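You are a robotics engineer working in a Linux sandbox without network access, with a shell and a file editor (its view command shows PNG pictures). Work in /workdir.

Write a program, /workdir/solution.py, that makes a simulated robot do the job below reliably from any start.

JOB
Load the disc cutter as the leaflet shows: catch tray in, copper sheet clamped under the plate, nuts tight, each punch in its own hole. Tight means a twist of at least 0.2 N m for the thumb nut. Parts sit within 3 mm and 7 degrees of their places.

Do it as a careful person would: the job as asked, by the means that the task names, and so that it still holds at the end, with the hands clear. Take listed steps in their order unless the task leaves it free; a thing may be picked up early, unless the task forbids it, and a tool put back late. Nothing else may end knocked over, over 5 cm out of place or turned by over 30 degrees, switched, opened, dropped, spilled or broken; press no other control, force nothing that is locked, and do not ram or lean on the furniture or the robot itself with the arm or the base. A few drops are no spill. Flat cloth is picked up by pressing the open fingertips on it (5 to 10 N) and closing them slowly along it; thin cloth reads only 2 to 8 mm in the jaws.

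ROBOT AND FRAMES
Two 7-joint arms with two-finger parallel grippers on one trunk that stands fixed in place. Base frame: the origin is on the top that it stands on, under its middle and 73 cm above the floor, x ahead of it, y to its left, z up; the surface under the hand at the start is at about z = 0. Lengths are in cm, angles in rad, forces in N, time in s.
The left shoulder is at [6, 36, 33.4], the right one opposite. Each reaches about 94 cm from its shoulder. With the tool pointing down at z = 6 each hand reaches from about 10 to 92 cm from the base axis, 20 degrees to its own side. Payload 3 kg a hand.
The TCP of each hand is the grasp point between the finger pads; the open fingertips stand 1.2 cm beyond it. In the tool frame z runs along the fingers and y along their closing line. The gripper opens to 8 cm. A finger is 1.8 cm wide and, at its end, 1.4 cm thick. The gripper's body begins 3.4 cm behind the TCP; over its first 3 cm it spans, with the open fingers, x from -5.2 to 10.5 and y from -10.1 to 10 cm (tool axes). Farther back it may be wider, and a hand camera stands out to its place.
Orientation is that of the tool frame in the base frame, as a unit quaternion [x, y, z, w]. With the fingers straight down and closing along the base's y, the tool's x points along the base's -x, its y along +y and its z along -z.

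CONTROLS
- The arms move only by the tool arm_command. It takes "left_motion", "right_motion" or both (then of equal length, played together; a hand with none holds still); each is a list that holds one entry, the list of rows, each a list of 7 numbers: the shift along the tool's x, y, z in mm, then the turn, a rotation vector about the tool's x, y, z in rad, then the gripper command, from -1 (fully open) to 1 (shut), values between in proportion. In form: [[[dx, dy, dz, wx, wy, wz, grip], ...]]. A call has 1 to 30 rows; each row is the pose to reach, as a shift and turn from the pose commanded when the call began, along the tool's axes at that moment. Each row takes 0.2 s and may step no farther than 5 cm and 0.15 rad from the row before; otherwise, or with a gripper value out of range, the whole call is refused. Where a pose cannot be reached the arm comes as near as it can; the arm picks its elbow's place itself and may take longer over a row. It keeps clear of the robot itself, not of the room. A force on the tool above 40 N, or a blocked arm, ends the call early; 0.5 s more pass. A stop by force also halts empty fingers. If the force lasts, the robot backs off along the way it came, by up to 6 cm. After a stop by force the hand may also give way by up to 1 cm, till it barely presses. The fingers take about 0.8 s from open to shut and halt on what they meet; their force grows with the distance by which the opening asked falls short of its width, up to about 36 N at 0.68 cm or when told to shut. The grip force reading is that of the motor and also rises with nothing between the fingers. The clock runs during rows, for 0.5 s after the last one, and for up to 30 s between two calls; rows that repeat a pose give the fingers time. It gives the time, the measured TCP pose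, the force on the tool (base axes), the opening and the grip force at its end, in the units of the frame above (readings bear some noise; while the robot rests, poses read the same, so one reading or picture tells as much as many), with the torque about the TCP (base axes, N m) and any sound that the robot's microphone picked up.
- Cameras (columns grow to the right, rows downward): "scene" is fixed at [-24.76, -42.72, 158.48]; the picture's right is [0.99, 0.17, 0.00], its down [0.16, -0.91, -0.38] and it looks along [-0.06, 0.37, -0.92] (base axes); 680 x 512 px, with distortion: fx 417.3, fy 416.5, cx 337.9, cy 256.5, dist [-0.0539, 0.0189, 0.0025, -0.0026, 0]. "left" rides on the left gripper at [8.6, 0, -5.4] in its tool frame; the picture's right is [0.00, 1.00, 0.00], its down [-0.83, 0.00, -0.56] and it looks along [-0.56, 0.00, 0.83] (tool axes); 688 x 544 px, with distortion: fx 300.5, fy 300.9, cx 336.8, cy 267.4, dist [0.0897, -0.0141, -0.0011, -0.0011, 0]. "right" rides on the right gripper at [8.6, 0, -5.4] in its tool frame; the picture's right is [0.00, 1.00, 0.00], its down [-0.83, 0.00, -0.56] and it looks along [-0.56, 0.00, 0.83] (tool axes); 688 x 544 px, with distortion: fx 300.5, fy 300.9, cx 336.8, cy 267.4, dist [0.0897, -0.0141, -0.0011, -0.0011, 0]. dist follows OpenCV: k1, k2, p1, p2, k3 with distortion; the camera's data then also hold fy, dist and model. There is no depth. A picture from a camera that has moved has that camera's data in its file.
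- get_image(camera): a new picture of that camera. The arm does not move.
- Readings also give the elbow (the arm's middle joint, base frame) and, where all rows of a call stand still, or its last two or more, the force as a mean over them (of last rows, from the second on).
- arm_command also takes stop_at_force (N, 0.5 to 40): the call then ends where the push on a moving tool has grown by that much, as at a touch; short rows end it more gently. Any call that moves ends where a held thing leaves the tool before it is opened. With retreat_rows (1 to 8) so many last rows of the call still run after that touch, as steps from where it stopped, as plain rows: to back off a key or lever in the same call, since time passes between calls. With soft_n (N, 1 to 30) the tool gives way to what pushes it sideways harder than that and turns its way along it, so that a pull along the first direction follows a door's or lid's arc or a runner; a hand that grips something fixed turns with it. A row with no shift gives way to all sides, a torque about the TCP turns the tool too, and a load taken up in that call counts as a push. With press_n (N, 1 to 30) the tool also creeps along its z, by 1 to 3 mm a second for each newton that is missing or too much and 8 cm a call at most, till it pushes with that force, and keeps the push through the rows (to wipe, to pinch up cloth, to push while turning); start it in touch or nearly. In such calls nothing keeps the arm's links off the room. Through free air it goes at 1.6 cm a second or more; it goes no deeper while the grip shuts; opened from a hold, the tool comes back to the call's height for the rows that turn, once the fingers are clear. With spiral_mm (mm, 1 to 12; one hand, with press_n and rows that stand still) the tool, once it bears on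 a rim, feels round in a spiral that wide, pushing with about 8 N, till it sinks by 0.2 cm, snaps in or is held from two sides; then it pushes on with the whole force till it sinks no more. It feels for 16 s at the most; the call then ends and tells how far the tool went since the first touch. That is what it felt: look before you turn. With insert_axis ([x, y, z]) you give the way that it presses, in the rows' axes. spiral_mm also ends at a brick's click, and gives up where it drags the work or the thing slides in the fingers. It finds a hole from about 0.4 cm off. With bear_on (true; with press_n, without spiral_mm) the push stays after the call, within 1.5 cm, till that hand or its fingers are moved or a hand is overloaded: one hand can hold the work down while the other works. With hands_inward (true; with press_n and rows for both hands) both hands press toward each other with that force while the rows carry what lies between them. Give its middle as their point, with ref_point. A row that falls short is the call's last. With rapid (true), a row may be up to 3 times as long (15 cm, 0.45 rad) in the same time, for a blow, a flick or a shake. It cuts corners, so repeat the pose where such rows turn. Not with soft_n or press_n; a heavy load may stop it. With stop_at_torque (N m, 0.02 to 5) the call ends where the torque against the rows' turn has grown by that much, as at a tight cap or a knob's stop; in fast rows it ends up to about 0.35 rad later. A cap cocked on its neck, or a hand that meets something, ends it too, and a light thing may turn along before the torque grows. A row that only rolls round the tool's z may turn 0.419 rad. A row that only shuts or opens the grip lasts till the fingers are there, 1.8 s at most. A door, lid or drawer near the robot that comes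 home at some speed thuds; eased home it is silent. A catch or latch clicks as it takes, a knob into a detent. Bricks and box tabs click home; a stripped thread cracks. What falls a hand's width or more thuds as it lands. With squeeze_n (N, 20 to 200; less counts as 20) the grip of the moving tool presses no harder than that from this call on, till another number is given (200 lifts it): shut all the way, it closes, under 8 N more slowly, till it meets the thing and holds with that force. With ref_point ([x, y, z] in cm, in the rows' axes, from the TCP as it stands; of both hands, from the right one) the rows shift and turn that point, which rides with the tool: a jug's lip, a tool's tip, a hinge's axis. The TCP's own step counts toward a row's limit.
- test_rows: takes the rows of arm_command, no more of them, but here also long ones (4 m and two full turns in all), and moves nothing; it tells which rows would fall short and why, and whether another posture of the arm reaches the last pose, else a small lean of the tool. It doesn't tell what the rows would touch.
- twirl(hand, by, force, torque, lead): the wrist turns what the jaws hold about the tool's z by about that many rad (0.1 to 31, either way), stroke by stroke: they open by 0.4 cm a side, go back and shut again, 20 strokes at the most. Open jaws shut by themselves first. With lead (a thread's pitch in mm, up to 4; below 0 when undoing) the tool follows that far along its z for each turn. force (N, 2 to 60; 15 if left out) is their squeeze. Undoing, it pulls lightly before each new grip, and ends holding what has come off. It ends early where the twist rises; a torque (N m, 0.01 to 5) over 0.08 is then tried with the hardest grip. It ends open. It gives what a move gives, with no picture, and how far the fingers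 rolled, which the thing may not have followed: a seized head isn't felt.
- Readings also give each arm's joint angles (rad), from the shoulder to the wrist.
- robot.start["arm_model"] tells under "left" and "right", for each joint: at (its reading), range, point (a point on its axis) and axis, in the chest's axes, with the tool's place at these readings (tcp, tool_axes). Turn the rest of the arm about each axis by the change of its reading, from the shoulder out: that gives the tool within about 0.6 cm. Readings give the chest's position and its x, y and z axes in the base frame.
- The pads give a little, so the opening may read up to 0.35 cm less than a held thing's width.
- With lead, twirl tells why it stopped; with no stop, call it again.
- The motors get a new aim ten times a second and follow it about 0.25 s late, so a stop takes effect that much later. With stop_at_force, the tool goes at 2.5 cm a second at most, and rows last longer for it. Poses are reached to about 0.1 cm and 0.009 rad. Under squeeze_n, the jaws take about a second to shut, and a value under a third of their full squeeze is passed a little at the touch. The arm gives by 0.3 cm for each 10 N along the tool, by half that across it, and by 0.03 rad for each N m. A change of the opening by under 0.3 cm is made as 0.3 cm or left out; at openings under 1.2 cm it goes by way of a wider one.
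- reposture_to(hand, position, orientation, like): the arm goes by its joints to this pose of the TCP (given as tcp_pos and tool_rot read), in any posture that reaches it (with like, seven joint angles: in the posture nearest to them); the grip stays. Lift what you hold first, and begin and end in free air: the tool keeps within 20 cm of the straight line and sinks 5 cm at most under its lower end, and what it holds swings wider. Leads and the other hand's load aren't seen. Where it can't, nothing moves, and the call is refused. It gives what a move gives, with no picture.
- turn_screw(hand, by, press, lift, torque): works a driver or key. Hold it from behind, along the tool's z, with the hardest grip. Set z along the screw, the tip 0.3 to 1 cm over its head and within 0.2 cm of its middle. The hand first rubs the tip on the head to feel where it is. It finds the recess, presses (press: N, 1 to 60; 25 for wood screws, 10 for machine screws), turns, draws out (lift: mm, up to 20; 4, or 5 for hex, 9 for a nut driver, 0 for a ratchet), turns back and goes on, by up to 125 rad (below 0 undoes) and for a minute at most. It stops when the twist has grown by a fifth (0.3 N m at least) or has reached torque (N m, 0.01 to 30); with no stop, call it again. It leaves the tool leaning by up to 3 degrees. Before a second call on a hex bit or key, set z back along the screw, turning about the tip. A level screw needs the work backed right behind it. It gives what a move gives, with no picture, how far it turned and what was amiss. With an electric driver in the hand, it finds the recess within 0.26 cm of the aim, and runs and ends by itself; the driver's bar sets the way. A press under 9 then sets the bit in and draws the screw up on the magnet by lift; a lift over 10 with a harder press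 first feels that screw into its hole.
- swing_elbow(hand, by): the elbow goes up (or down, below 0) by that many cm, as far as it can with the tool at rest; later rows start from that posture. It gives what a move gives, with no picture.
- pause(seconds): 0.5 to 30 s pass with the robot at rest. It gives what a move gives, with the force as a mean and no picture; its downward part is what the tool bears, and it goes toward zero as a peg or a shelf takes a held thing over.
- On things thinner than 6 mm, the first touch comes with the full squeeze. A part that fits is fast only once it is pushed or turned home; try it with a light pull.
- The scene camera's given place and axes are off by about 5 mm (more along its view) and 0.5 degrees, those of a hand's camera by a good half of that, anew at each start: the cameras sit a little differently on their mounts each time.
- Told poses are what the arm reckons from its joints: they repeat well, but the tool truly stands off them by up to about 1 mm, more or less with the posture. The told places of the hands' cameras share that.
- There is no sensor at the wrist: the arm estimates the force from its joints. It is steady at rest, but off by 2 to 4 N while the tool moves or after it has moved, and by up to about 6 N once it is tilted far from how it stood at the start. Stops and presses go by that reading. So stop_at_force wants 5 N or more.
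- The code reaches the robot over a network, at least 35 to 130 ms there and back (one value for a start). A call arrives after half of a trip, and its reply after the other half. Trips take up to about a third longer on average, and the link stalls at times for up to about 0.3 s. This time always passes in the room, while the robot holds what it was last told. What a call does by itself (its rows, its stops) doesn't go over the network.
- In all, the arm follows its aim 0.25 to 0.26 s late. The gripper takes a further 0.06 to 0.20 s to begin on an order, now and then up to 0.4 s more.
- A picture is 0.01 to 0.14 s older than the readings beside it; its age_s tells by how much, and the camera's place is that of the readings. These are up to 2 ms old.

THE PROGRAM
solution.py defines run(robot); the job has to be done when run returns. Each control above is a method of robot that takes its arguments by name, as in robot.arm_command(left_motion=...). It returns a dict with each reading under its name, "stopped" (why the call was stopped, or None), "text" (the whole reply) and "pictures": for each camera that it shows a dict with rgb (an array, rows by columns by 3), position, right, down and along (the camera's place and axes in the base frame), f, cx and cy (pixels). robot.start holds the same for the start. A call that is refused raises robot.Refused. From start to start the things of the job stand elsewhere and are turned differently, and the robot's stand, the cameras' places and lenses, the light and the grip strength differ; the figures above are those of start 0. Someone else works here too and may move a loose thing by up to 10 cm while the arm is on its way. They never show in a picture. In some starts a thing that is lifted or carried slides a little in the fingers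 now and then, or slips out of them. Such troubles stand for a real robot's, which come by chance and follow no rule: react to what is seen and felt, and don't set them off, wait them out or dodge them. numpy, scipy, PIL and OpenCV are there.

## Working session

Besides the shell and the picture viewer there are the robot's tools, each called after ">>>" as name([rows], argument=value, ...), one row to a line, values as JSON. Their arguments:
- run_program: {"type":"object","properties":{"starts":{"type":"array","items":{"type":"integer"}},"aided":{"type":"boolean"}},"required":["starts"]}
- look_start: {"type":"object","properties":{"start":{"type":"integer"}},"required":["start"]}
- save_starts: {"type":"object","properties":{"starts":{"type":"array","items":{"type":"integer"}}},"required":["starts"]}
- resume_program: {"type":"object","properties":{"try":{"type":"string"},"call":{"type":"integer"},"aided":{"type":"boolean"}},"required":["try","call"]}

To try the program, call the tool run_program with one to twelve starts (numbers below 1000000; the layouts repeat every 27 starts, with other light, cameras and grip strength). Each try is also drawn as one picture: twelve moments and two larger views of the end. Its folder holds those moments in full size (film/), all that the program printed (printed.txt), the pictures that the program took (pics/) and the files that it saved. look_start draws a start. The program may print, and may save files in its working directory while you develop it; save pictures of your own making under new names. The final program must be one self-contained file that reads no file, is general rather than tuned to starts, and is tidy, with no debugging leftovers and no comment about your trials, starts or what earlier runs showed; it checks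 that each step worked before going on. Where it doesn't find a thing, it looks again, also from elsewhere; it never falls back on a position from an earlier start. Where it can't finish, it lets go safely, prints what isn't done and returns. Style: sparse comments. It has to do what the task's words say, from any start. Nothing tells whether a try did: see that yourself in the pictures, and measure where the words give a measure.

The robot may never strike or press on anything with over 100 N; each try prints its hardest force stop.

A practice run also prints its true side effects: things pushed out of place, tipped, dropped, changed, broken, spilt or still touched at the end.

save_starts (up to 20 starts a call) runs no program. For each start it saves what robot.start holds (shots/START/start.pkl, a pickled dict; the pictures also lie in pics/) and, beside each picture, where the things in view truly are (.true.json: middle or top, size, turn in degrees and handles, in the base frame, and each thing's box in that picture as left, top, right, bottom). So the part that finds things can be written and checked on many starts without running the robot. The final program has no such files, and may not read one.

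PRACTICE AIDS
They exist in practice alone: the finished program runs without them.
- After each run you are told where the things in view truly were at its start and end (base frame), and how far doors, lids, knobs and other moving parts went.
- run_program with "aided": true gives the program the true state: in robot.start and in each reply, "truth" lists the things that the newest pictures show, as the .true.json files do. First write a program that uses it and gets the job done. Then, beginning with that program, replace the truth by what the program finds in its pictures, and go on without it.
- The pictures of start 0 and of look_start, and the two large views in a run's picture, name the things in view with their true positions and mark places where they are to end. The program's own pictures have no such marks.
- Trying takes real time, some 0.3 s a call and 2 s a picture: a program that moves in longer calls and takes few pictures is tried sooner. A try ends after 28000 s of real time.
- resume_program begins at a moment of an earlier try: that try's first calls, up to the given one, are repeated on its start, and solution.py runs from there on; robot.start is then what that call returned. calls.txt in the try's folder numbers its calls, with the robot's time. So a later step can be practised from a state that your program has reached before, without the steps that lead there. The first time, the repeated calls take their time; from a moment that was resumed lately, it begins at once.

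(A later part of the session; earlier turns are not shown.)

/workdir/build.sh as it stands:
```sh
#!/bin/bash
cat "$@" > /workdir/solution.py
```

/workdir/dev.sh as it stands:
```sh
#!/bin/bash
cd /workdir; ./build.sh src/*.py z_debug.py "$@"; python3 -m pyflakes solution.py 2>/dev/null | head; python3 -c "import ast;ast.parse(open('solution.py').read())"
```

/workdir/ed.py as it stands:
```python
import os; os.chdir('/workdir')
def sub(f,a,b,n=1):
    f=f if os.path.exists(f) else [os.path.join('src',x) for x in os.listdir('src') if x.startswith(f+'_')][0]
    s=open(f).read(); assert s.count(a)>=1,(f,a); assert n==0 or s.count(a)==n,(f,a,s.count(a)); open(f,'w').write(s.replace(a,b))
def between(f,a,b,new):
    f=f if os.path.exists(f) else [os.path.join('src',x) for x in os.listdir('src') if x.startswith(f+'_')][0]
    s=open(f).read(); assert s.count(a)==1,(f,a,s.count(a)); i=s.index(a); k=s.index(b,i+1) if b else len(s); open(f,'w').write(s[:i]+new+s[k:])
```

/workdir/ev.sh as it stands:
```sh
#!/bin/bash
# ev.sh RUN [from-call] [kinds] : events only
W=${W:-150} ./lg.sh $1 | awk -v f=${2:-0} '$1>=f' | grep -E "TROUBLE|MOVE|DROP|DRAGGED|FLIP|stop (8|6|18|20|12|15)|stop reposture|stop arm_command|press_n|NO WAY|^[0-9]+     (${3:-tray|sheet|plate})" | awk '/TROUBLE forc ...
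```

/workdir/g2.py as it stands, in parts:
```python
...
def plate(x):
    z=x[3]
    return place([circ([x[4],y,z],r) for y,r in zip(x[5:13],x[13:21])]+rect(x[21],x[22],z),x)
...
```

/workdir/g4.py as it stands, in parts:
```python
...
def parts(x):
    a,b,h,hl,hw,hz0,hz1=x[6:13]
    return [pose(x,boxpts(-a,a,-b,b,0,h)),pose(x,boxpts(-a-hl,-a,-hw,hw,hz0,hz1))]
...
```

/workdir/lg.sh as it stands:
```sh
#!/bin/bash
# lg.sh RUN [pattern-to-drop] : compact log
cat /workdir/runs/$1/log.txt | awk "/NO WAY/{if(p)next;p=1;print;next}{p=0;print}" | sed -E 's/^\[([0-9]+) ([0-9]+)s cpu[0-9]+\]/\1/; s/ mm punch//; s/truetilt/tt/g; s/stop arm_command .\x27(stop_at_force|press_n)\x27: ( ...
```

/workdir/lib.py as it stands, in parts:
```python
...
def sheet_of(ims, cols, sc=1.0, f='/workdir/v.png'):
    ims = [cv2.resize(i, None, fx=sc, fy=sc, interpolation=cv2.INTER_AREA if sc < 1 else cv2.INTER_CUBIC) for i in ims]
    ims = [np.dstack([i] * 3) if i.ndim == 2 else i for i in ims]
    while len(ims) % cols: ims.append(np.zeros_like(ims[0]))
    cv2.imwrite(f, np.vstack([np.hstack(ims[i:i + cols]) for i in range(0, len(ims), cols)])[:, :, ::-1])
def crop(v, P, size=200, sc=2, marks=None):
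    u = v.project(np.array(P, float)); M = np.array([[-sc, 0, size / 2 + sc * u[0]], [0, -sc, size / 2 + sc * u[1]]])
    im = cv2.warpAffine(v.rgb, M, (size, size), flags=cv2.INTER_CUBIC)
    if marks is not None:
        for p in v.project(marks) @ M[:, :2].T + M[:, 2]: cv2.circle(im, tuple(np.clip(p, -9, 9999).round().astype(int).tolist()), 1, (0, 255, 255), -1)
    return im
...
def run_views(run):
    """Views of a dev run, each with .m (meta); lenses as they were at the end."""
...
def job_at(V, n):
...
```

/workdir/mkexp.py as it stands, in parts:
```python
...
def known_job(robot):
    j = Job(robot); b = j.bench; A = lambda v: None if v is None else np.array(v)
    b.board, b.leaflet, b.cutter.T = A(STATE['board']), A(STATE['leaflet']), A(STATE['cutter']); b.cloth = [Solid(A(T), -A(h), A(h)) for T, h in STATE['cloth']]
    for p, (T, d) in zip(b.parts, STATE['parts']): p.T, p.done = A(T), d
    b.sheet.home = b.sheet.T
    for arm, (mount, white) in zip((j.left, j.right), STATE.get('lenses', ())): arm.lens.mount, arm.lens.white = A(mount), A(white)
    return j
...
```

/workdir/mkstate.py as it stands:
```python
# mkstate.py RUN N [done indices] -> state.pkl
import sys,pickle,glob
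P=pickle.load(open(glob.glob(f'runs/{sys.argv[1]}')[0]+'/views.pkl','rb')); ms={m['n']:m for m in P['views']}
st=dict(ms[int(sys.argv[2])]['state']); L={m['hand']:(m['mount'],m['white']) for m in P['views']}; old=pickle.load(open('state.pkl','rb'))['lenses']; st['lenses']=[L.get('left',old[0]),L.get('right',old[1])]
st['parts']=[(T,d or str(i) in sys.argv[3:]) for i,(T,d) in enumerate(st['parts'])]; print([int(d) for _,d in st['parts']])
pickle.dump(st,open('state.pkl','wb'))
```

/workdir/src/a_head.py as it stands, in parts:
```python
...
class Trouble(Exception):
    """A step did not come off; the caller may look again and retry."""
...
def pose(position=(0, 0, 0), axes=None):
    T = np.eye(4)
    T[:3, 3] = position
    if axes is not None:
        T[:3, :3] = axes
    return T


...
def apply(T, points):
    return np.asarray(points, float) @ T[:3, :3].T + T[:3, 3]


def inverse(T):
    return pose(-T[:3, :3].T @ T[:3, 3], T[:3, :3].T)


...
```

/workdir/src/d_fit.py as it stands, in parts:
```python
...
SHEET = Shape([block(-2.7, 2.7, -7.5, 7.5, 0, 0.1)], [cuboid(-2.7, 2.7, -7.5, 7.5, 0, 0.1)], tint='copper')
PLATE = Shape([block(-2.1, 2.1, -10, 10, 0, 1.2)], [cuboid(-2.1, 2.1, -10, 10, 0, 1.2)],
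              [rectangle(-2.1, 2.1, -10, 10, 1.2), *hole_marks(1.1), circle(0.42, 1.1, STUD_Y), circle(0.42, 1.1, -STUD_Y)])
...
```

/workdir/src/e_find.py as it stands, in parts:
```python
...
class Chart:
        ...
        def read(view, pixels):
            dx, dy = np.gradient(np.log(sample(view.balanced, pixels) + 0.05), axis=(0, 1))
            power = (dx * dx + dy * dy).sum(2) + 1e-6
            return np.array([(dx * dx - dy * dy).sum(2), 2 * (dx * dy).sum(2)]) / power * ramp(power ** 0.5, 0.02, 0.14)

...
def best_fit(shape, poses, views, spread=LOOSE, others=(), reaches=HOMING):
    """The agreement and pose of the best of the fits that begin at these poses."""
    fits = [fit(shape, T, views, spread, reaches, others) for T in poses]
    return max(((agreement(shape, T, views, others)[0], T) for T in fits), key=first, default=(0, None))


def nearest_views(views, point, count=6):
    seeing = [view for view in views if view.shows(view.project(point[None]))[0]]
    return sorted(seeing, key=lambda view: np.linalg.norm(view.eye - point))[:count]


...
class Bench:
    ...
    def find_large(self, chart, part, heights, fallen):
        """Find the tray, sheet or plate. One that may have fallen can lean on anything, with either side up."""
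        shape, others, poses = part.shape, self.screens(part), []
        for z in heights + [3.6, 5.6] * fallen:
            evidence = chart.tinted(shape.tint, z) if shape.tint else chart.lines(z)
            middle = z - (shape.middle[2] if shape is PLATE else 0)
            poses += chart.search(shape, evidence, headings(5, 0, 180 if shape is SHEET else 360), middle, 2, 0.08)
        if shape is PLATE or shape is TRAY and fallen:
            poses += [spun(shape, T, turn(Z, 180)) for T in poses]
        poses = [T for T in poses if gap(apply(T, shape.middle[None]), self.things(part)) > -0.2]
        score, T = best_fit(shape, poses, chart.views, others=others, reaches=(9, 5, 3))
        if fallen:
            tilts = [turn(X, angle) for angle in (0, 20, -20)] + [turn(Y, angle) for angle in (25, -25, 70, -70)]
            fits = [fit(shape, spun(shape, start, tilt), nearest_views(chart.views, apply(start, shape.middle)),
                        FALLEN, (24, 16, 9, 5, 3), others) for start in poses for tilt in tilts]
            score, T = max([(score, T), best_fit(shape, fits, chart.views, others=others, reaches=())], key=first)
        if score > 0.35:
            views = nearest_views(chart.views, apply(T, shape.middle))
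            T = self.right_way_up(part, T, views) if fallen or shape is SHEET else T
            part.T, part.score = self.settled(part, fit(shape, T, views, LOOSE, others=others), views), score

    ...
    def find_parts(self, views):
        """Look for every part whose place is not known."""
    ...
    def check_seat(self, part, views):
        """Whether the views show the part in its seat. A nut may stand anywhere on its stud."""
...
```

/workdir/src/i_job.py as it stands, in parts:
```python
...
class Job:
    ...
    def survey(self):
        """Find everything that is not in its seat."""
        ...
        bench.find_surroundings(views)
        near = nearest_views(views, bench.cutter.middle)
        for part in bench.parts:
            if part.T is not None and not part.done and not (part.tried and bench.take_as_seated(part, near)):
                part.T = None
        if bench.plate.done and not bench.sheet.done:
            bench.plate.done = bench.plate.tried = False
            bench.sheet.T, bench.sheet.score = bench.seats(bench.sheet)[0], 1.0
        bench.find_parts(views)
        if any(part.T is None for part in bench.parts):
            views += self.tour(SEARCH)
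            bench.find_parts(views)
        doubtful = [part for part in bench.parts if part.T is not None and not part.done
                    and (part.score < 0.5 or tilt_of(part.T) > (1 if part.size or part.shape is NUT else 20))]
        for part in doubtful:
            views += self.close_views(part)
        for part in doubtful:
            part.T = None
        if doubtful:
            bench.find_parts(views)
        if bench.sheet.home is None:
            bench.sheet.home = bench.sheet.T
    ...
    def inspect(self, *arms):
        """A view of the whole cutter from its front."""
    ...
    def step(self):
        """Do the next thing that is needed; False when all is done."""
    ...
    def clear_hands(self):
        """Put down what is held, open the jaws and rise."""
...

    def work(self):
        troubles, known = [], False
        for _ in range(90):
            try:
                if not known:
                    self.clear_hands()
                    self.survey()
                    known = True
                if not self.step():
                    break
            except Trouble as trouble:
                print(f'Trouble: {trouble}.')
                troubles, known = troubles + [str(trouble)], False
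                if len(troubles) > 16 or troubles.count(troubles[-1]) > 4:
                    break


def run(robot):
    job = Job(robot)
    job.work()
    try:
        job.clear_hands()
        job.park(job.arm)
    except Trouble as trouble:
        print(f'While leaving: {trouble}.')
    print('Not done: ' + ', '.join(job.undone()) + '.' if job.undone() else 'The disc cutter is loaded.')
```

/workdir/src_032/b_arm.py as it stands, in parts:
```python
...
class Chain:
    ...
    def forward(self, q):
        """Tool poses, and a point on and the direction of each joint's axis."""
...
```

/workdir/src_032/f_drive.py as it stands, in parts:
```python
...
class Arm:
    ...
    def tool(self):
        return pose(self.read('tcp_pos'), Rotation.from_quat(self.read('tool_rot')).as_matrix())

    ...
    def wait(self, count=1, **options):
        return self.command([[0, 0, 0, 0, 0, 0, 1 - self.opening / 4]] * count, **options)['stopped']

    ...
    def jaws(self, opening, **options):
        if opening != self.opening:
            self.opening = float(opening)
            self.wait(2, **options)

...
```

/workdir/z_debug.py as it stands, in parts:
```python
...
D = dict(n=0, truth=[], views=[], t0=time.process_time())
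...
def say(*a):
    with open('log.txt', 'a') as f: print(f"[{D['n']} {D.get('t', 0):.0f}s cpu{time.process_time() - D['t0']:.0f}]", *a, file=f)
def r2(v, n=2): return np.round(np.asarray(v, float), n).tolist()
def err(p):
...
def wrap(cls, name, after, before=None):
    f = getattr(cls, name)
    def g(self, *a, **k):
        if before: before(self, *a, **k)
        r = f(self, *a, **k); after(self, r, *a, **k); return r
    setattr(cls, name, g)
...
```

```bash
cd /workdir; cat > t2.py <<'EOF'
from ed import *
sub('i', '''        bench.find_parts(views)
        if any(part.T is None for part in bench.parts):
''', '''        bench.find_parts(views)
        for part in [bench.tray] + [bench.sheet] * (not bench.plate.done):
            if part.done and not bench.check_seat(part, near) and not bench.check_seat(part, self.inspect()):
                part.T, part.done = None, False
        if any(part.T is None for part in bench.parts):
''')
between('i', '    def work(self):', 'def run(robot):', '''    def work(self):
        """Step by step, with a new survey after each trouble, for as long as that gets the job further."""
        known, furthest, setbacks = False, 0, 0
        for _ in range(150):
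            try:
                if not known:
                    self.clear_hands()
                    self.survey()
                    known = True
                if not self.step():
                    break
            except Trouble as trouble:
                print(f'Trouble: {trouble}.')
                done = sum(part.done for part in self.bench.parts)
                known, furthest, setbacks = False, max(furthest, done), 1 if done > furthest else setbacks + 1
                if setbacks > 11:
                    break


''')
sub('e', '''            score, T = max([(score, T), best_fit(shape, fits, chart.views, others=others, reaches=())], key=first)
''', '''            fits = [T for T in fits if apply(T, shape.points)[:, 2].min() > -0.5]
            score, T = max([(score, T), best_fit(shape, fits, chart.views, others=others, reaches=())], key=first)
''')
EOF
PYTHONPATH=. python3 t2.py; python3 mkstate.py 034_start131 751; cat > x9.py <<'EOF'
wrap(Job, 'drag', lambda j, r, p: say('DRAGGED', err(p), r2(j.chooser.drawn[-1][1]) if j.chooser.drawn else None))
def _run(robot):
    j = known_job(robot); b = j.bench
    for p in b.parts[:2]: p.failures = 1; p.tried = p.done
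    b.sheet.home = b.board @ pose((-4.6, 20, 2.1)); b.plate.failures = 1
    _step = j.step
    j.step = lambda: not b.parts[LAST].done and _step()
    j.work()
LAST = 1
EOF
python3 mkexp.py state.pkl x9.py; grep -n "^73[4-9]" runs/034_start131/calls.txt
```

```text
[1, 0, 0, 0, 0, 0, 0, 0, 0, 0, 0]
734:734 1275.6 s reposture_to
735:735 1276.4 s arm_command
736:736 1276.5 s get_image
737:737 1287.5 s reposture_to
738:738 1290.0 s reposture_to
739:739 1293.9 s arm_command
```

>>> resume_program(try="034_start131", call=736, aided=true)

```text
start 131: the program ran to its end; ended at 1880 s after 296 calls; force stops 0; side effects: none; picture: runs/038_start131/film.png
truly, at the start (base frame, cm): catch tray middle [21.6, -13.8, 1.5], turned -76.0 degrees; copper sheet middle [29.0, 29.1, 2.2], turned -90.0 degrees; guide plate middle [44.1, 9.1, 2.3], turned -90.0 degrees; ten millimetre punch middle [43.6, 29.1, 3.5], turned -90.0 degrees; twelve millimetre punch middle [43.6, -6.3, 3.5], turned -90.0 degrees; sixteen millimetre punch middle [40.5, 35.8, 3.5], turned -70.0 degrees; nineteen millimetre punch middle [36.0, -13.5, 3.5], turned 12.0 degrees; twenty-two millimetre punch middle [39.5, -5.1, 3.5], turned 100.0 degrees; thumb nut middle [17.2, 22.6, 0.8], turned -151.0 degrees; leaflet middle [60.4, 7.3, 13.3], turned -94.0 degrees; disc cutter base middle [33.6, 9.1, 4.5], turned -90.0 degrees; green work board middle [35.6, 9.1, 1.2], turned -90.0 degrees; blue cloth middle [45.1, -36.8, 1.6], its own corners [[49.8, -46.9, 0.5], [44.6, -37.2, 0.1], [36.0, -25.8, 0.1], [51.8, -38.8, 0.1]], 26% lying open
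truly, at the end (base frame, cm): catch tray middle [32.2, 9.1, 2.2], turned -89.0 degrees; copper sheet middle [33.6, 9.1, 5.2], turned -90.0 degrees; guide plate middle [44.1, 9.1, 2.3], turned -90.0 degrees; ten millimetre punch middle [43.6, 29.1, 3.5], turned -90.0 degrees; twelve millimetre punch middle [43.6, -6.3, 3.5], turned -90.0 degrees; fourteen millimetre punch middle [39.4, -13.5, 3.5], turned -13.0 degrees; sixteen millimetre punch middle [40.5, 35.8, 3.5], turned -70.0 degrees; nineteen millimetre punch middle [36.0, -13.5, 3.5], turned 12.0 degrees; twenty-two millimetre punch middle [39.5, -5.1, 3.5], turned 100.0 degrees; thumb nut middle [17.2, 22.6, 0.8], turned -151.0 degrees; disc cutter base middle [33.6, 9.1, 4.5], turned -90.0 degrees; green work board middle [35.6, 9.1, 1.2], turned -90.0 degrees; leaflet middle [60.4, 7.3, 13.3], turned -94.0 degrees
Trouble: the copper sheet cannot be taken.
Trouble: the copper sheet cannot be taken.
Trouble: the copper sheet cannot be taken.
296 calls 74 pictures 1879.8 s, cpu 295
```

```bash
cd /workdir; ./ev.sh 038_start131 0 sheet | head -40
```

```text
73     sheet at[-4.3,9.4,3.4] tilt 40 s0.79 ERR[-0.01,0.04,0.0] tt 40
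78   stop 6 | touch | tcp [-4.32,9.37,5.53] F [0.0,0.5,1.3] w 0.0
79   stop 6 | touch | tcp [-4.33,9.41,5.51] F [-1.3,1.5,1.7] w 0.0
81 DRAGGED sheet at[-4.3,9.4,3.4] tilt 40 s0.79 ERR[-0.01,0.04,0.0] tt 40
81 TROUBLE the sheet cannot be taken
141   stop 6 | touch | tcp [-4.35,9.44,5.48] F [-1.6,0.4,2.7] w 0.0
142   stop 6 | touch | tcp [-4.32,9.42,5.5] F [-0.5,-0.1,2.3] w 0.0
144 DRAGGED sheet at[-4.3,9.4,3.5] tilt 40 s0.78 ERR[0.01,0.05,0.05] tt 40
144 TROUBLE the sheet cannot be taken
209   stop 6 | touch | tcp [-4.39,9.69,5.9] F [0.1,0.6,0.5] w 0.0
210   stop 6 | touch | tcp [-4.32,9.76,4.8] F [-1.6,-0.2,3.8] w 0.0
212 DRAGGED sheet at[-4.3,9.6,3.5] tilt 40 s0.81 ERR[-0.03,0.08,0.03] tt 40
212 TROUBLE the sheet cannot be taken
264     sheet at[-7.4,9.6,1.7] tilt 5 s0.85 ERR[-0.04,-0.01,-0.04] tt 5
264 MOVE sheet right final pick yaw 86 lean -5  grip [0.0,4.0,0.32]
```

```bash
cd /workdir; cat > t.py <<'EOF'
exec(open('lib.py').read())
V = run_views('034_start132'); j = job_at(V, 558); b = j.bench
for p in b.parts: print(p.name, None if p.T is None else apply(inverse(b.board), p.middle).round(1), p.done)
vs = nearest_views([V[n] for n in V.meta if 490 < n < 546], b.sheet.middle, 4)
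sheet_of([crop(v, b.sheet.middle, 450, 1.3) for v in vs], 2)
EOF
python3 t.py
```

```text
catch tray [-1.3 -0.   2.3] True
copper sheet [-9.3  7.9  1.1] False
guide plate [10.5 -0.   2.4] False
thumb nut [-20.2   1.9   0.8] False
thumb nut [-10.7  19.8   1.2] False
10 mm punch [10.  20.   3.5] False
12 mm punch [ 10.  -15.4   3.6] False
14 mm punch [-16.5   3.8   0.8] False
16 mm punch [17.1 33.3  2.6] False
19 mm punch [-17.7 -14.2   2.7] False
22 mm punch [-2.9 36.   2.6] False
```

View /workdir/v.png

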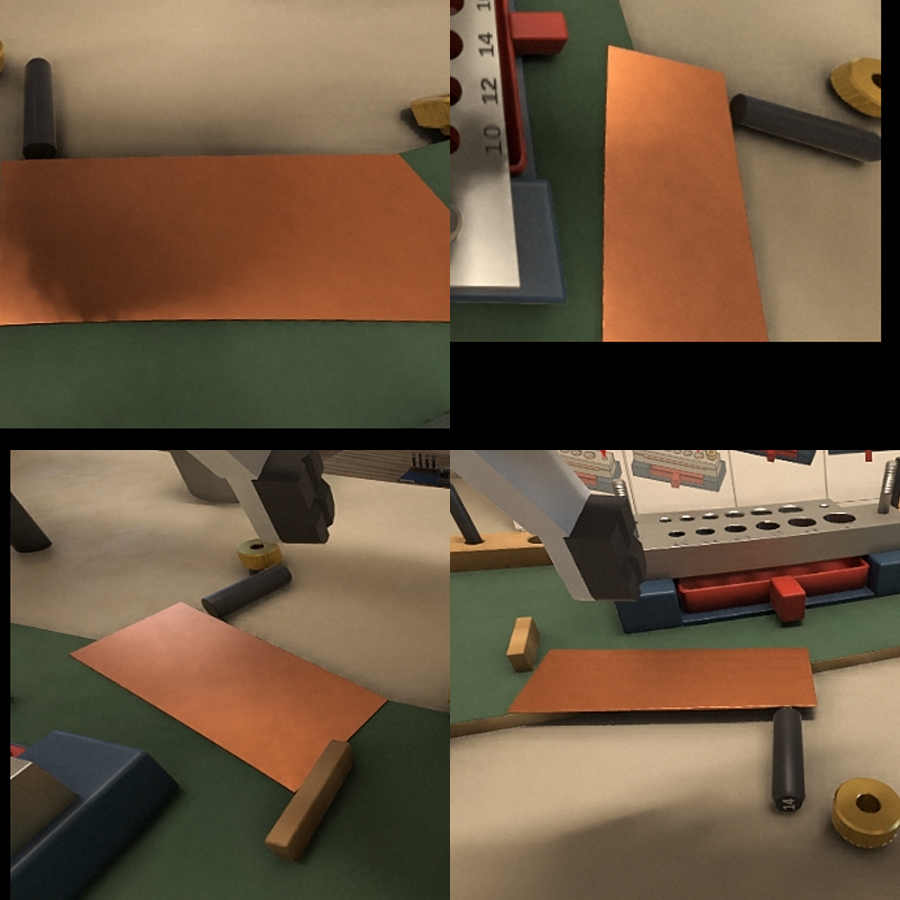

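```bash
cd /workdir; cat > z_drop.py <<'EOF'


# practice only: let parts go on their way, to try the recovery
DROPS = [3, 4, 5, 6, 7, 8, 9, 10]
_swing = Arm.swing
def swing(self, q):
    j = D['job']
    if j.held and j.arm is self and j.bench.parts.index(j.held) in DROPS and not j.grip.askew:
        rng = D.setdefault('rng', np.random.default_rng(int(1e5 * abs(j.bench.cutter.T[0, 3])) % 9973))
        way = np.linalg.norm(self.chain.forward(q[None])[0][0][:3, 3] - self.tool[:3, 3])
        D['left'] = D.get('left') or rng.uniform(1, {SHEET: 18, PLATE: 11}.get(j.held.shape, 22))
        u, D['left'] = D['left'] / max(way, 0.01), D['left'] - way
        if u < 1 or j.planned is q or np.allclose(j.planned, q):
            D['left'] = None; u = min(u, 0.95)
            DROPS.remove(j.bench.parts.index(j.held))
            if _swing(self, self.joints + u * (q - self.joints)):
                say('DROP', j.held.name, round(u, 2), r2(self.tool[:3, 3] - j.bench.board[:3, 3], 1))
                self.jaws(min(self.width + 1.6, 8)); self.wait(3); self.jaws(0)
                raise Trouble('forced drop ' + str(len(DROPS)))
    return _swing(self, q)
Arm.swing = swing
wrap(Job, 'go', lambda j, r, a, q: None, lambda j, a, q: setattr(j, 'planned', q))
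wrap(Job, 'drag', lambda j, r, p: say('DRAGGED', err(p), r2(j.chooser.drawn[-1][1]) if j.chooser.drawn else None))
EOF
./dev.sh z_drop.py; cp -r src src_039
```

```text
(no output)
```

>>> run_program(starts=[149,150,151,152,153,154], aided=true)

```text
start 149: the program ran to its end; ended at 3748 s after 2124 calls; force stops 1, the hardest at 40 N; side effects: punch twenty two was dropped, not set down; punch fourteen was dropped, not set down; punch nineteen was dropped, not set down; punch sixteen was dropped, not set down; picture: runs/039_start149/film.png
truly, at the start (base frame, cm): catch tray middle [21.3, 0.1, 1.5], turned 81.0 degrees; copper sheet middle [29.0, 29.1, 2.2], turned -90.0 degrees; guide plate middle [44.1, 9.1, 2.3], turned -90.0 degrees; ten millimetre punch middle [43.6, 29.1, 3.5], turned -90.0 degrees; twelve millimetre punch middle [43.6, -6.3, 3.5], turned -90.0 degrees; fourteen millimetre punch middle [14.5, -9.6, 2.6], turned -70.0 degrees; sixteen millimetre punch middle [53.5, 36.4, 2.6], turned -26.0 degrees; nineteen millimetre punch middle [50.3, -5.6, 0.9], turned -89.0 degrees; twenty-two millimetre punch middle [35.8, 42.0, 2.6], turned -5.0 degrees; thumb nut middle [25.2, 13.8, 1.7], turned 173.0 degrees; thumb nut middle [18.0, 20.7, 0.8], turned -49.0 degrees; leaflet middle [63.0, 11.8, 13.3], turned -89.0 degrees; disc cutter base middle [33.6, 9.1, 4.5], turned -90.0 degrees; green work board middle [35.6, 9.1, 1.2], turned -90.0 degrees
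truly, at the end (base frame, cm): catch tray middle [32.3, 9.2, 2.2], turned -89.0 degrees; copper sheet middle [33.7, 9.2, 5.2], turned -90.0 degrees; guide plate middle [33.7, 9.2, 5.8], turned -90.0 degrees; ten millimetre punch middle [34.4, 15.4, 9.0], turned -119.0 degrees; twelve millimetre punch middle [33.7, 13.3, 7.8], turned -144.0 degrees; fourteen millimetre punch middle [33.7, 11.3, 7.8], turned 0.0 degrees; sixteen millimetre punch middle [33.7, 9.1, 7.8], turned -79.0 degrees; nineteen millimetre punch middle [33.6, 6.6, 7.8], turned -120.0 degrees; twenty-two millimetre punch middle [33.7, 3.9, 7.8], turned -89.0 degrees; thumb nut middle [33.6, 0.6, 7.2], turned 87.0 degrees; thumb nut middle [33.7, 17.8, 7.2], turned -78.0 degrees
Trouble: forced drop 7.
Trouble: forced drop 6.
Trouble: forced drop 5.
Trouble: forced drop 4.
Trouble: forced drop 3.
Trouble: forced drop 2.
Trouble: a part slipped out of the fingers.
Trouble: forced drop 1.
Trouble: forced drop 0.
Trouble: the 10 mm punch cannot be taken.
Trouble: the 10 mm punch cannot be taken.
Trouble: the 10 mm punch was not found.
Trouble: the 10 mm punch was not found.
Trouble: the 10 mm punch was not found.
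Trouble: the 10 mm punch was not found.
Trouble: the 10 mm punch was not found.
Trouble: the 10 mm punch was not found.
Trouble: the 10 mm punch was not found.
Trouble: the 10 mm punch was not found.
Trouble: the 10 mm punch was not found.
Trouble: the 10 mm punch was not found.
Trouble: the 10 mm punch was not found.
Trouble: the 10 mm punch was not found.
Not done: 10 mm punch not in place.
2124 calls 533 pictures 3747.7 s, cpu 460

start 150: the program ran to its end; ended at 3533 s after 1944 calls; force stops 1, the hardest at 40 N; side effects: none; picture: runs/039_start150/film.png
truly, at the start (base frame, cm): catch tray middle [30.3, -16.4, 1.8], turned -90.0 degrees; copper sheet middle [29.0, 24.1, 2.2], turned -90.0 degrees; guide plate middle [43.4, 7.0, 2.3], turned 92.0 degrees; ten millimetre punch middle [43.6, 24.1, 3.5], turned -90.0 degrees; twelve millimetre punch middle [43.6, -11.3, 3.5], turned -90.0 degrees; fourteen millimetre punch middle [21.0, -15.8, 0.7], turned -89.0 degrees; sixteen millimetre punch middle [18.9, 15.6, 2.6], turned -80.0 degrees; nineteen millimetre punch middle [39.9, -8.8, 3.5], turned 111.0 degrees; twenty-two millimetre punch middle [16.0, 6.3, 2.6], turned -133.0 degrees; thumb nut middle [26.4, 9.9, 1.7], turned -99.0 degrees; thumb nut middle [19.9, 27.4, 0.8], turned -90.0 degrees; leaflet middle [60.6, 2.2, 13.3], turned -88.0 degrees; blue cloth middle [45.1, -41.8, 1.6], its own corners [[49.8, -51.9, 0.5], [44.6, -42.2, 0.1], [36.0, -30.8, 0.1], [51.8, -43.8, 0.1]], 26% lying open
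truly, at the end (base frame, cm): catch tray middle [32.3, 4.2, 2.2], turned -90.0 degrees; copper sheet middle [33.6, 4.2, 5.2], turned -90.0 degrees; guide plate middle [33.6, 4.2, 5.8], turned -90.0 degrees; ten millimetre punch middle [33.7, 10.1, 7.8], turned -91.0 degrees; twelve millimetre punch middle [33.7, 8.3, 7.8], turned -135.0 degrees; fourteen millimetre punch middle [33.6, 6.3, 7.8], turned 31.0 degrees; sixteen millimetre punch middle [33.6, 4.1, 7.8], turned -29.0 degrees; nineteen millimetre punch middle [33.6, 1.7, 7.8], turned -180.0 degrees; twenty-two millimetre punch middle [33.6, -1.1, 7.8], turned -164.0 degrees; thumb nut middle [33.7, 12.8, 7.2], turned -44.0 degrees; thumb nut middle [33.6, -4.4, 7.2], turned -12.0 degrees
Trouble: forced drop 7.
Trouble: forced drop 6.
Trouble: forced drop 5.
Trouble: the jaws did not shut properly on the 10 mm punch.
Trouble: the jaws did not shut properly on the 10 mm punch.
Trouble: forced drop 4.
Trouble: forced drop 3.
Trouble: forced drop 2.
Trouble: forced drop 1.
Trouble: forced drop 0.
Trouble: the fingers did not get around the 16 mm punch.
Trouble: the fingers did not get around the 16 mm punch.
Trouble: the 10 mm punch cannot be taken.
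Trouble: the catch tray cannot be taken.
Trouble: the catch tray cannot be taken.
Trouble: the catch tray cannot be taken.
The disc cutter is loaded.
1944 calls 479 pictures 3532.7 s, cpu 890

start 151: the program ran to its end; ended at 2625 s after 1408 calls; force stops 1, the hardest at 40 N; side effects: none; picture: runs/039_start151/film.png
truly, at the start (base frame, cm): catch tray middle [29.5, -15.6, 1.8], turned -170.0 degrees; copper sheet middle [29.0, 24.1, 2.2], turned -90.0 degrees; guide plate middle [44.1, 4.1, 2.3], turned -90.0 degrees; ten millimetre punch middle [43.6, 24.1, 3.5], turned -90.0 degrees; fourteen millimetre punch middle [46.5, -8.1, 3.5], turned -98.0 degrees; sixteen millimetre punch middle [47.5, 21.2, 3.5], turned -116.0 degrees; nineteen millimetre punch middle [14.8, 4.9, 2.6], turned 65.0 degrees; twenty-two millimetre punch middle [42.2, 40.3, 2.6], turned 141.0 degrees; thumb nut middle [19.2, 15.5, 0.8], turned 57.0 degrees; thumb nut middle [24.0, 3.3, 1.7], turned -78.0 degrees; leaflet middle [62.4, -0.2, 13.3], turned -91.0 degrees
truly, at the end (base frame, cm): catch tray middle [32.2, 4.1, 2.2], turned -90.0 degrees; copper sheet middle [33.6, 4.1, 5.2], turned -90.0 degrees; guide plate middle [33.6, 4.2, 5.8], turned -90.0 degrees; ten millimetre punch middle [33.6, 10.0, 7.8], turned 140.0 degrees; twelve millimetre punch middle [33.6, 8.3, 7.8], turned -165.0 degrees; fourteen millimetre punch middle [33.7, 6.3, 7.8], turned -60.0 degrees; sixteen millimetre punch middle [33.6, 4.1, 7.8], turned -114.0 degrees; nineteen millimetre punch middle [33.6, 1.6, 7.8], turned 119.0 degrees; twenty-two millimetre punch middle [33.6, -1.2, 7.8], turned 180.0 degrees; thumb nut middle [33.6, -4.5, 7.2], turned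 -44.0 degrees; thumb nut middle [33.6, 12.7, 7.2], turned -101.0 degrees
Trouble: forced drop 7.
Trouble: the catch tray is not where it was.
Trouble: forced drop 6.
Trouble: forced drop 5.
Trouble: forced drop 4.
Trouble: forced drop 3.
Trouble: forced drop 2.
Trouble: forced drop 1.
Trouble: forced drop 0.
Trouble: the 12 mm punch cannot be taken.
The disc cutter is loaded.
1408 calls 310 pictures 2624.8 s, cpu 347

start 152: the program ran to its end; ended at 1622 s after 859 calls; force stops 0; side effects: none; picture: runs/039_start152/film.png
truly, at the start (base frame, cm): catch tray middle [31.3, -15.8, 1.8], turned 7.0 degrees; copper sheet middle [29.0, 29.1, 2.2], turned -90.0 degrees; guide plate middle [44.1, 9.1, 2.3], turned -90.0 degrees; ten millimetre punch middle [43.6, 29.1, 3.5], turned -90.0 degrees; twelve millimetre punch middle [43.6, -6.3, 3.5], turned -90.0 degrees; sixteen millimetre punch middle [51.8, 36.6, 2.6], turned 163.0 degrees; nineteen millimetre punch middle [37.4, -6.9, 3.5], turned 105.0 degrees; twenty-two millimetre punch middle [50.2, -9.6, 1.1], turned 90.0 degrees; thumb nut middle [47.3, 39.9, 0.8], turned -41.0 degrees; leaflet middle [63.1, 5.6, 13.3], turned -90.0 degrees; disc cutter base middle [33.6, 9.1, 4.5], turned -90.0 degrees; green work board middle [35.6, 9.1, 1.2], turned -90.0 degrees; blue cloth middle [45.1, -36.9, 1.6], its own corners [[49.8, -46.9, 0.5], [44.6, -37.2, 0.1], [36.0, -25.8, 0.1], [51.8, -38.8, 0.1]], 26% lying open
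truly, at the end (base frame, cm): catch tray middle [32.3, 9.3, 2.2], turned -90.0 degrees; copper sheet middle [33.6, 9.3, 5.2], turned -90.0 degrees; guide plate middle [33.6, 9.1, 5.8], turned -90.0 degrees; ten millimetre punch middle [43.6, 29.1, 3.5], turned -90.0 degrees; twelve millimetre punch middle [43.6, -6.3, 3.5], turned -90.0 degrees; fourteen millimetre punch middle [24.4, -3.4, 3.5], turned 179.0 degrees; sixteen millimetre punch middle [51.8, 36.6, 2.6], turned 163.0 degrees; nineteen millimetre punch middle [37.4, -6.9, 3.5], turned 105.0 degrees; twenty-two millimetre punch middle [50.2, -9.6, 1.1], turned 90.0 degrees; thumb nut middle [8.0, -25.9, 1.3], turned -101.0 degrees; thumb nut middle [33.6, 0.5, 7.9], turned 55.0 degrees
Trouble: forced drop 7.
Trouble: forced drop 6.
Trouble: the thumb nut cannot be taken.
Trouble: the thumb nut cannot be taken.
Trouble: the thumb nut cannot be taken.
Trouble: the thumb nut cannot be taken.
Trouble: the thumb nut cannot be taken.
Trouble: the thumb nut cannot be taken.
Trouble: the thumb nut cannot be taken.
Trouble: the thumb nut cannot be taken.
Trouble: the thumb nut cannot be taken.
Trouble: the thumb nut cannot be taken.
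Trouble: the thumb nut cannot be taken.
Not done: thumb nut not in place, 10 mm punch not in place, 12 mm punch not in place, 14 mm punch not in place, 16 mm punch not in place, 19 mm punch not in place, 22 mm punch not in place, nuts not felt to be tight.
859 calls 244 pictures 1622.0 s, cpu 354

start 153: the program ran to its end; ended at 3097 s after 1792 calls; force stops 0; side effects: none; picture: runs/039_start153/film.png
truly, at the start (base frame, cm): catch tray middle [14.9, -2.4, 0.9], turned -38.0 degrees; copper sheet middle [29.0, 34.1, 2.2], turned -90.0 degrees; guide plate middle [44.1, 14.1, 2.3], turned -90.0 degrees; ten millimetre punch middle [43.6, 34.1, 3.5], turned -90.0 degrees; twelve millimetre punch middle [43.6, -1.3, 3.5], turned -90.0 degrees; fourteen millimetre punch middle [32.9, -7.1, 3.5], turned 98.0 degrees; sixteen millimetre punch middle [39.4, 37.9, 3.5], turned -16.0 degrees; twenty-two millimetre punch middle [39.7, -2.7, 3.5], turned -38.0 degrees; thumb nut middle [22.8, 17.0, 1.1], turned 163.0 degrees; thumb nut middle [47.2, 30.4, 1.7], turned 139.0 degrees; leaflet middle [62.0, 14.7, 13.3], turned -87.0 degrees; blue cloth middle [45.1, -31.9, 1.6], its own corners [[49.8, -41.9, 0.5], [44.6, -32.2, 0.1], [36.0, -20.8, 0.1], [51.8, -33.8, 0.1]], 26% lying open; disc cutter base middle [33.6, 14.1, 4.5], turned -90.0 degrees
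truly, at the end (base frame, cm): catch tray middle [32.3, 14.2, 2.2], turned -90.0 degrees; copper sheet middle [33.6, 14.2, 5.2], turned -90.0 degrees; guide plate middle [33.6, 14.2, 5.8], turned -90.0 degrees; ten millimetre punch middle [33.6, 20.1, 7.8], turned -168.0 degrees; twelve millimetre punch middle [33.6, 18.3, 7.8], turned -122.0 degrees; fourteen millimetre punch middle [33.7, 16.3, 7.8], turned -15.0 degrees; sixteen millimetre punch middle [33.6, 14.1, 7.8], turned -43.0 degrees; nineteen millimetre punch middle [33.6, 11.6, 7.8], turned 45.0 degrees; twenty-two millimetre punch middle [33.6, 8.9, 7.8], turned 180.0 degrees; thumb nut middle [33.6, 5.6, 7.2], turned 145.0 degrees; thumb nut middle [33.6, 22.8, 7.2], turned -162.0 degrees
Trouble: forced drop 7.
Trouble: forced drop 6.
Trouble: forced drop 5.
Trouble: a part slipped out of the fingers.
Trouble: forced drop 3.
Trouble: forced drop 2.
Trouble: the 14 mm punch is not where it was.
Trouble: the 14 mm punch is not where it was.
Trouble: forced drop 1.
Trouble: a part slipped out of the fingers.
Trouble: the catch tray is not where it was.
Trouble: forced drop 0.
Trouble: a part slipped out of the fingers.
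Trouble: a part slipped out of the fingers.
The disc cutter is loaded.
1792 calls 422 pictures 3096.6 s, cpu 395

start 154: the program ran to its end; ended at 4471 s after 2441 calls; force stops 0; side effects: none; picture: runs/039_start154/film.png
truly, at the start (base frame, cm): catch tray middle [19.8, -19.3, 1.8], turned -1.0 degrees; copper sheet middle [24.0, 24.1, 2.2], turned -90.0 degrees; guide plate middle [39.1, 4.1, 2.3], turned -90.0 degrees; ten millimetre punch middle [38.6, 24.1, 3.5], turned -90.0 degrees; twelve millimetre punch middle [38.6, -11.3, 3.5], turned -90.0 degrees; fourteen millimetre punch middle [43.4, -10.7, 2.6], turned 104.0 degrees; sixteen millimetre punch middle [34.5, 23.3, 3.5], turned 43.0 degrees; nineteen millimetre punch middle [30.4, -28.9, 2.6], turned 167.0 degrees; twenty-two millimetre punch middle [10.9, 12.2, 2.6], turned -32.0 degrees; thumb nut middle [32.6, 31.4, 1.7], turned 135.0 degrees; thumb nut middle [13.2, 7.3, 0.8], turned -87.0 degrees; leaflet middle [55.7, 8.3, 13.3], turned -90.0 degrees; blue cloth middle [40.1, -41.8, 1.6], its own corners [[44.8, -51.9, 0.5], [39.6, -42.2, 0.1], [31.0, -30.8, 0.1], [46.8, -43.8, 0.1]], 26% lying open
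truly, at the end (base frame, cm): catch tray middle [27.3, 4.1, 2.2], turned -90.0 degrees; copper sheet middle [28.6, 4.1, 5.2], turned -90.0 degrees; guide plate middle [28.7, 4.2, 5.8], turned -90.0 degrees; ten millimetre punch middle [30.3, 11.8, 9.0], turned -143.0 degrees; twelve millimetre punch middle [28.7, 8.3, 7.8], turned 178.0 degrees; fourteen millimetre punch middle [28.7, 6.3, 7.8], turned 168.0 degrees; sixteen millimetre punch middle [31.8, 13.0, 5.9], turned 35.0 degrees; nineteen millimetre punch middle [28.7, 1.6, 7.8], turned 102.0 degrees; twenty-two millimetre punch middle [15.7, 6.8, 1.1], turned 0.0 degrees; thumb nut middle [28.6, 12.8, 7.2], turned 14.0 degrees; thumb nut middle [28.6, -4.4, 7.2], turned 16.0 degrees
Trouble: forced drop 7.
Trouble: forced drop 6.
Trouble: the thumb nut is not where it was.
Trouble: forced drop 5.
Trouble: forced drop 4.
Trouble: forced drop 3.
Trouble: forced drop 2.
Trouble: the catch tray cannot be taken.
Trouble: the catch tray cannot be taken.
Trouble: forced drop 1.
Trouble: forced drop 0.
Trouble: a part slipped out of the fingers.
Trouble: the catch tray cannot be taken.
Trouble: the catch tray cannot be taken.
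Trouble: the catch tray cannot be taken.
Trouble: the catch tray cannot be taken.
Trouble: the catch tray cannot be taken.
Trouble: the catch tray cannot be taken.
Trouble: the catch tray cannot be taken.
Trouble: the catch tray cannot be taken.
Trouble: the catch tray cannot be taken.
Trouble: the catch tray cannot be taken.
Not done: catch tray not in place, 10 mm punch not in place, 16 mm punch not in place, 22 mm punch not in place.
2441 calls 652 pictures 4471.0 s, cpu 930
```

```bash
cd /workdir; for s in 150 151 153 154; do echo == $s; grep -E "seat (True|False) catch" runs/039_start$s/log.txt | sed -E 's/^\[([0-9]+) [0-9]+s cpu[0-9]+\]/\1/; s/catch tray at//; s/truetilt.*rel/rel/' | grep -B1 -A1 False | head -12; done; echo; ./ev.sh 039_start149 0 "1[0-9] |22 |nut" | grep -vE "^[0-9]+     " | cut -c1-110 | sed -n 1,50p
```

```text
== 150
1528   seat True [-1.3, -0.0, 2.5] tilt 2 s0.59 ERR[0.09, -0.02, 0.16] rel [0.05, -0.07, 1.47]
1657   seat False [-1.3, -0.0, 2.5] tilt 2 s0.60 ERR[0.09, -0.04, 0.16] rel [0.04, -0.1, 1.48]
1660   seat False [-1.3, -0.0, 2.5] tilt 2 s0.76 ERR[0.06, -0.06, 0.16] rel [0.01, -0.11, 1.49]
1742   seat False [-1.3, 0.0, 2.5] tilt 3 s0.59 ERR[0.09, -0.02, 0.18] rel [0.05, -0.08, 1.53]
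1800   seat False [-1.3, 0.0, 2.4] tilt 3 s0.58 ERR[0.09, -0.01, 0.14] rel [0.04, -0.07, 1.48]
1861   seat True [-1.3, -0.0, 2.4] tilt 1 s0.59 ERR[0.09, -0.02, 0.09] rel [0.03, -0.07, 1.39]
== 151
== 153
1165   seat True [-1.3, -0.0, 2.4] tilt 2 s0.56 ERR[0.04, -0.09, 0.09] rel [0.09, -0.1, 1.47]
1239   seat False [-1.3, -0.0, 2.4] tilt 3 s0.55 ERR[0.05, -0.09, 0.11] rel [0.11, -0.11, 1.52]
1242   seat False [-1.3, -0.1, 2.5] tilt 3 s0.79 ERR[-0.03, -0.13, 0.14] rel [0.05, -0.15, 1.52]
1398   seat False [-1.3, -0.0, 2.5] tilt 5 s0.56 ERR[0.04, -0.07, 0.18] rel [0.11, -0.13, 1.6]
1441   seat True [-1.3, -0.0, 2.3] tilt 0 s0.80 ERR[-0.01, -0.05, -0.04] rel [0.04, -0.06, 1.32]
== 154
322   seat True [-1.3, -0.0, 2.4] tilt 1 s0.55 ERR[0.01, -0.12, 0.17] rel [0.11, -0.01, 1.46]
391   seat False [-1.3, 0.0, 2.4] tilt 2 s0.56 ERR[0.02, -0.11, 0.19] rel [0.12, -0.0, 1.49]
395   seat True [-1.3, -0.1, 2.4] tilt 2 s0.81 ERR[0.02, -0.18, 0.16] rel [0.05, -0.06, 1.47]
605   seat False [-1.3, -0.0, 2.5] tilt 2 s0.57 ERR[0.01, -0.07, 0.19] rel [0.04, -0.0, 1.52]
608   seat False [-1.4, -0.0, 2.4] tilt 2 s0.83 ERR[-0.07, -0.08, 0.18] rel [-0.01, -0.06, 1.51]
679   seat True [-1.3, -0.0, 2.3] tilt 0 s0.81 ERR[-0.01, -0.1, 0.0] rel [0.01, -0.05, 1.32]
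--
866   seat True [-1.3, -0.0, 2.4] tilt 1 s0.55 ERR[0.02, -0.09, 0.15] rel [0.04, -0.02, 1.47]
965   seat False [-1.3, -0.0, 2.5] tilt 2 s0.58 ERR[0.04, -0.09, 0.19] rel [0.05, -0.01, 1.52]
968   seat False [-1.3, -0.1, 2.5] tilt 2 s0.76 ERR[0.03, -0.15, 0.18] rel [0.0, -0.05, 1.51]
1042   seat False [-1.3, -0.0, 2.7] tilt 6 s0.53 ERR[-0.03, -0.1, 0.39] rel [0.04, -0.01, 1.81]
1138   seat False [-1.3, -0.0, 2.5] tilt 4 s0.58 ERR[0.01, -0.11, 0.27] rel [0.05, -0.03, 1.65]

55 MOVE nut right aside[-0.5,-19.5,0.9] pick yaw 165 lean 0  grip [0.0,0.0,1.42]
71 DROP nut 0.34 [-4.2,-2.9,12.5]
139 MOVE nut right aside[-0.5,-19.5,0.9] pick yaw -174 lean -0 RELAY grip [0.0,-0.0,0.05]
183 MOVE tray right final pick yaw -9 lean -7  grip [-4.85,0.0,1.42]
216 MOVE sheet right final pick yaw 90 lean -0  grip [0.0,0.0,0.32]
243 MOVE plate left final pick yaw -90 lean 0  grip [0.0,0.0,1.45]
278 MOVE nut right final pick yaw 139 lean 0  grip [0.0,0.0,1.42]
293 DROP nut 0.67 [-3.7,-1.3,13.9]
354 MOVE nut right final pick yaw 85 lean -0  grip [0.0,0.0,1.42]
384 MOVE nut left final pick yaw -174 lean 45  grip [-0.3,0.0,1.3]
522 MOVE 10 left final pick yaw -60 lean -0  grip [0.0,0.0,4.3]
538 DROP 10 0.95 [0.8,6.2,16.8]
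607 MOVE 12 right final pick yaw 90 lean 0  grip [0.0,0.0,4.3]
622 DROP 12 0.46 [6.8,-6.2,14.2]
686 MOVE 12 right final pick yaw 165 lean -0  grip [0.0,0.0,4.3]
714 MOVE 14 left final pick yaw -136 lean -0  grip [0.0,0.0,4.3]
729 DROP 14 0.73 [-2.9,-3.9,14.9]
804 MOVE 16 left final pick yaw -76 lean 0  grip [0.0,0.0,4.3]
819 DROP 16 0.44 [13.5,12.4,17.1]
888 MOVE 16 left final pick yaw -44 lean -0  grip [0.0,0.0,4.3]
916 MOVE 19 left final pick yaw 1 lean 0 RELAY grip [-0.47,0.0,1.45]
927   stop 18 | the held thing left the tool | tcp [15.62,-14.82,3.18] F [0.2,2.4,-2.0] w 0.0
927 TROUBLE a part slipped out of the fingers
928   stop arm_command {} | the force on the tool passed its limit at 40 N | tcp [15.59,-14.85,3.16] F [0.9,2.
1004 MOVE 19 left final pick yaw 3 lean 0 RELAY grip [-0.47,0.0,1.45]
1017 DROP 19 0.29 [11.5,-14.5,15.8]
1096 MOVE 19 right aside[-15.5,1.9,1.0] pick yaw -37 lean 0 ASKEW grip [0.94,0.0,2.6]
1126 MOVE 19 right final pick yaw 90 lean -0 RELAY grip [-0.47,0.0,1.45]
1171 MOVE 22 left final pick yaw 18 lean 15  grip [0.0,0.0,4.3]
1185 DROP 22 0.4 [7.5,26.2,20.5]
1265 MOVE 22 left final pick yaw 164 lean -0 RELAY grip [-0.32,0.0,1.45]
1309 TROUBLE the 10 cannot be taken
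1373   stop 6 | touch | tcp [-6.61,-3.32,4.0] F [-5.4,-3.1,4.5] w 0.0
1374   stop 6 | touch | tcp [-6.61,-3.3,4.0] F [-4.6,-3.1,3.8] w 0.0
1376 DRAGGED 14 at[-5.9,-3.4,1.9] tilt 97 s0.50 ERR[0.07,0.04,0.03] tt 95 [-0.87,-0.5,0.0]
1376 TROUBLE the 10 cannot be taken
1436 MOVE 14 right aside[-14.0,2.6,0.8] pick yaw -4 lean -15  grip [0.88,0.0,3.94]
1464 MOVE 14 right final pick yaw -90 lean -0 RELAY grip [-0.72,0.0,1.45]
1508 TROUBLE the 10 was not found
1561 TROUBLE the 10 was not found
1614 TROUBLE the 10 was not found
1689 TROUBLE the 10 was not found
1741 TROUBLE the 10 was not found
1794 TROUBLE the 10 was not found
1847 TROUBLE the 10 was not found
1907 TROUBLE the 10 was not found
1960 TROUBLE the 10 was not found
2020 TROUBLE the 10 was not found
2073 TROUBLE the 10 was not found
2123 TROUBLE the 10 was not found
```

```bash
cd /workdir; for s in 149 150; do W=130 ./lg.sh 039_start$s | awk '$1>520' | grep -E "MOVE.*final|lower" | cut -c1-75; done; grep -i "thud\|sound" runs/039_start149/log.txt | cut -c1-20,150-330 | head; ls runs/039_start149
```

```text
522 MOVE 10 left final cost 0.0+0.0+0.7 pick yaw -60 lean -0  place yaw -90
607 MOVE 12 right final cost 0.0+0.0+0.0 pick yaw 90 lean 0  place yaw 105 
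686 MOVE 12 right final cost 0.0+0.1+0.0 pick yaw 165 lean -0  place yaw 10
708   lower True short [-0.01,0.03,-0.06] F [-2.1,-0.7,3.9]
714 MOVE 14 left final cost 0.0+0.0+2.5 pick yaw -136 lean -0  place yaw -9
804 MOVE 16 left final cost 0.0+0.8+0.0 pick yaw -76 lean 0  place yaw -90 
888 MOVE 16 left final cost 0.0+0.0+0.0 pick yaw -44 lean -0  place yaw -90
910   lower True short [0.03,0.02,0.04] F [1.6,1.9,1.0]
916 MOVE 19 left final cost 3.2+0.2+0.1 pick yaw 1 lean 0 RELAY place yaw 9
1004 MOVE 19 left final cost 3.2+0.2+0.1 pick yaw 3 lean 0 RELAY place yaw 
1122   lower True short [-0.02,-0.71,-0.02] F [-2.3,-2.6,1.4]
1126 MOVE 19 right final cost 3.2+0.1+1.9 pick yaw 90 lean -0 RELAY place y
1165   lower True short [0.02,-0.01,0.09] F [1.3,2.2,0.5]
1171 MOVE 22 left final cost 1.0+0.1+0.1 pick yaw 18 lean 15  place yaw -90
1265 MOVE 22 left final cost 3.2+1.4+0.0 pick yaw 164 lean -0 RELAY place y
1303   lower True short [0.02,0.06,-0.02] F [-2.1,-2.0,3.1]
1460   lower True short [-0.05,0.91,0.07] F [-2.5,-1.2,1.6]
1464 MOVE 14 right final cost 3.2+0.3+2.6 pick yaw -90 lean -0 RELAY place 
1502   lower True short [-0.03,0.01,0.07] F [0.9,-0.1,-1.3]
733 MOVE 12 right final cost 0.0+0.0+0.0 pick yaw 105 lean -0  place yaw 10
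810 MOVE 12 right final cost 0.0+0.1+0.0 pick yaw 149 lean 0  place yaw 105
832   lower True short [-0.01,0.07,-0.16] F [1.2,3.6,-3.7]
838 MOVE 14 left final cost 3.2+0.1+0.7 pick yaw -179 lean 1 RELAY place ya
953 MOVE 14 right final cost 0.0+0.0+0.7 pick yaw 134 lean 0  place yaw 90 
1079 MOVE 14 left final cost 3.9+1.5+0.7 pick yaw -118 lean 15 RELAY place 
1117   lower True short [-0.01,0.01,-0.05] F [0.9,1.8,-0.8]
1123 MOVE 19 right final cost 0.0+0.0+0.0 pick yaw 90 lean 0  place yaw 105
1248 MOVE 19 right final cost 3.2+3.0+0.0 pick yaw 113 lean 0 RELAY place y
1286   lower True short [0.01,-0.03,-0.01] F [-2.3,0.9,2.2]
1292 MOVE 22 right final cost 0.0+0.0+0.0 pick yaw 119 lean -0  place yaw 9
1379 MOVE 22 right final cost 0.0+0.0+0.0 pick yaw 120 lean -0  place yaw 9
1404   lower True short [0.01,0.07,-0.08] F [0.2,1.2,-2.7]
1566   lower True short [-0.05,-0.74,-0.0] F [-1.0,1.4,-2.2]
1570 MOVE 16 right final cost 3.2+0.2+2.3 pick yaw 90 lean -0 RELAY place y
1607   lower True short [0.0,0.01,0.03] F [-3.1,0.2,1.5]
1893   lower True short [0.01,-0.77,-0.04] F [-1.8,1.1,2.5]
1897 MOVE 10 right final cost 3.2+0.3+1.4 pick yaw 89 lean -0 RELAY place y
1937   lower True short [0.02,-0.02,0.12] F [-4.1,1.1,0.4]
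calls.txt
film
film.png
log.txt
pics
printed.txt
solution.py
views.pkl
```

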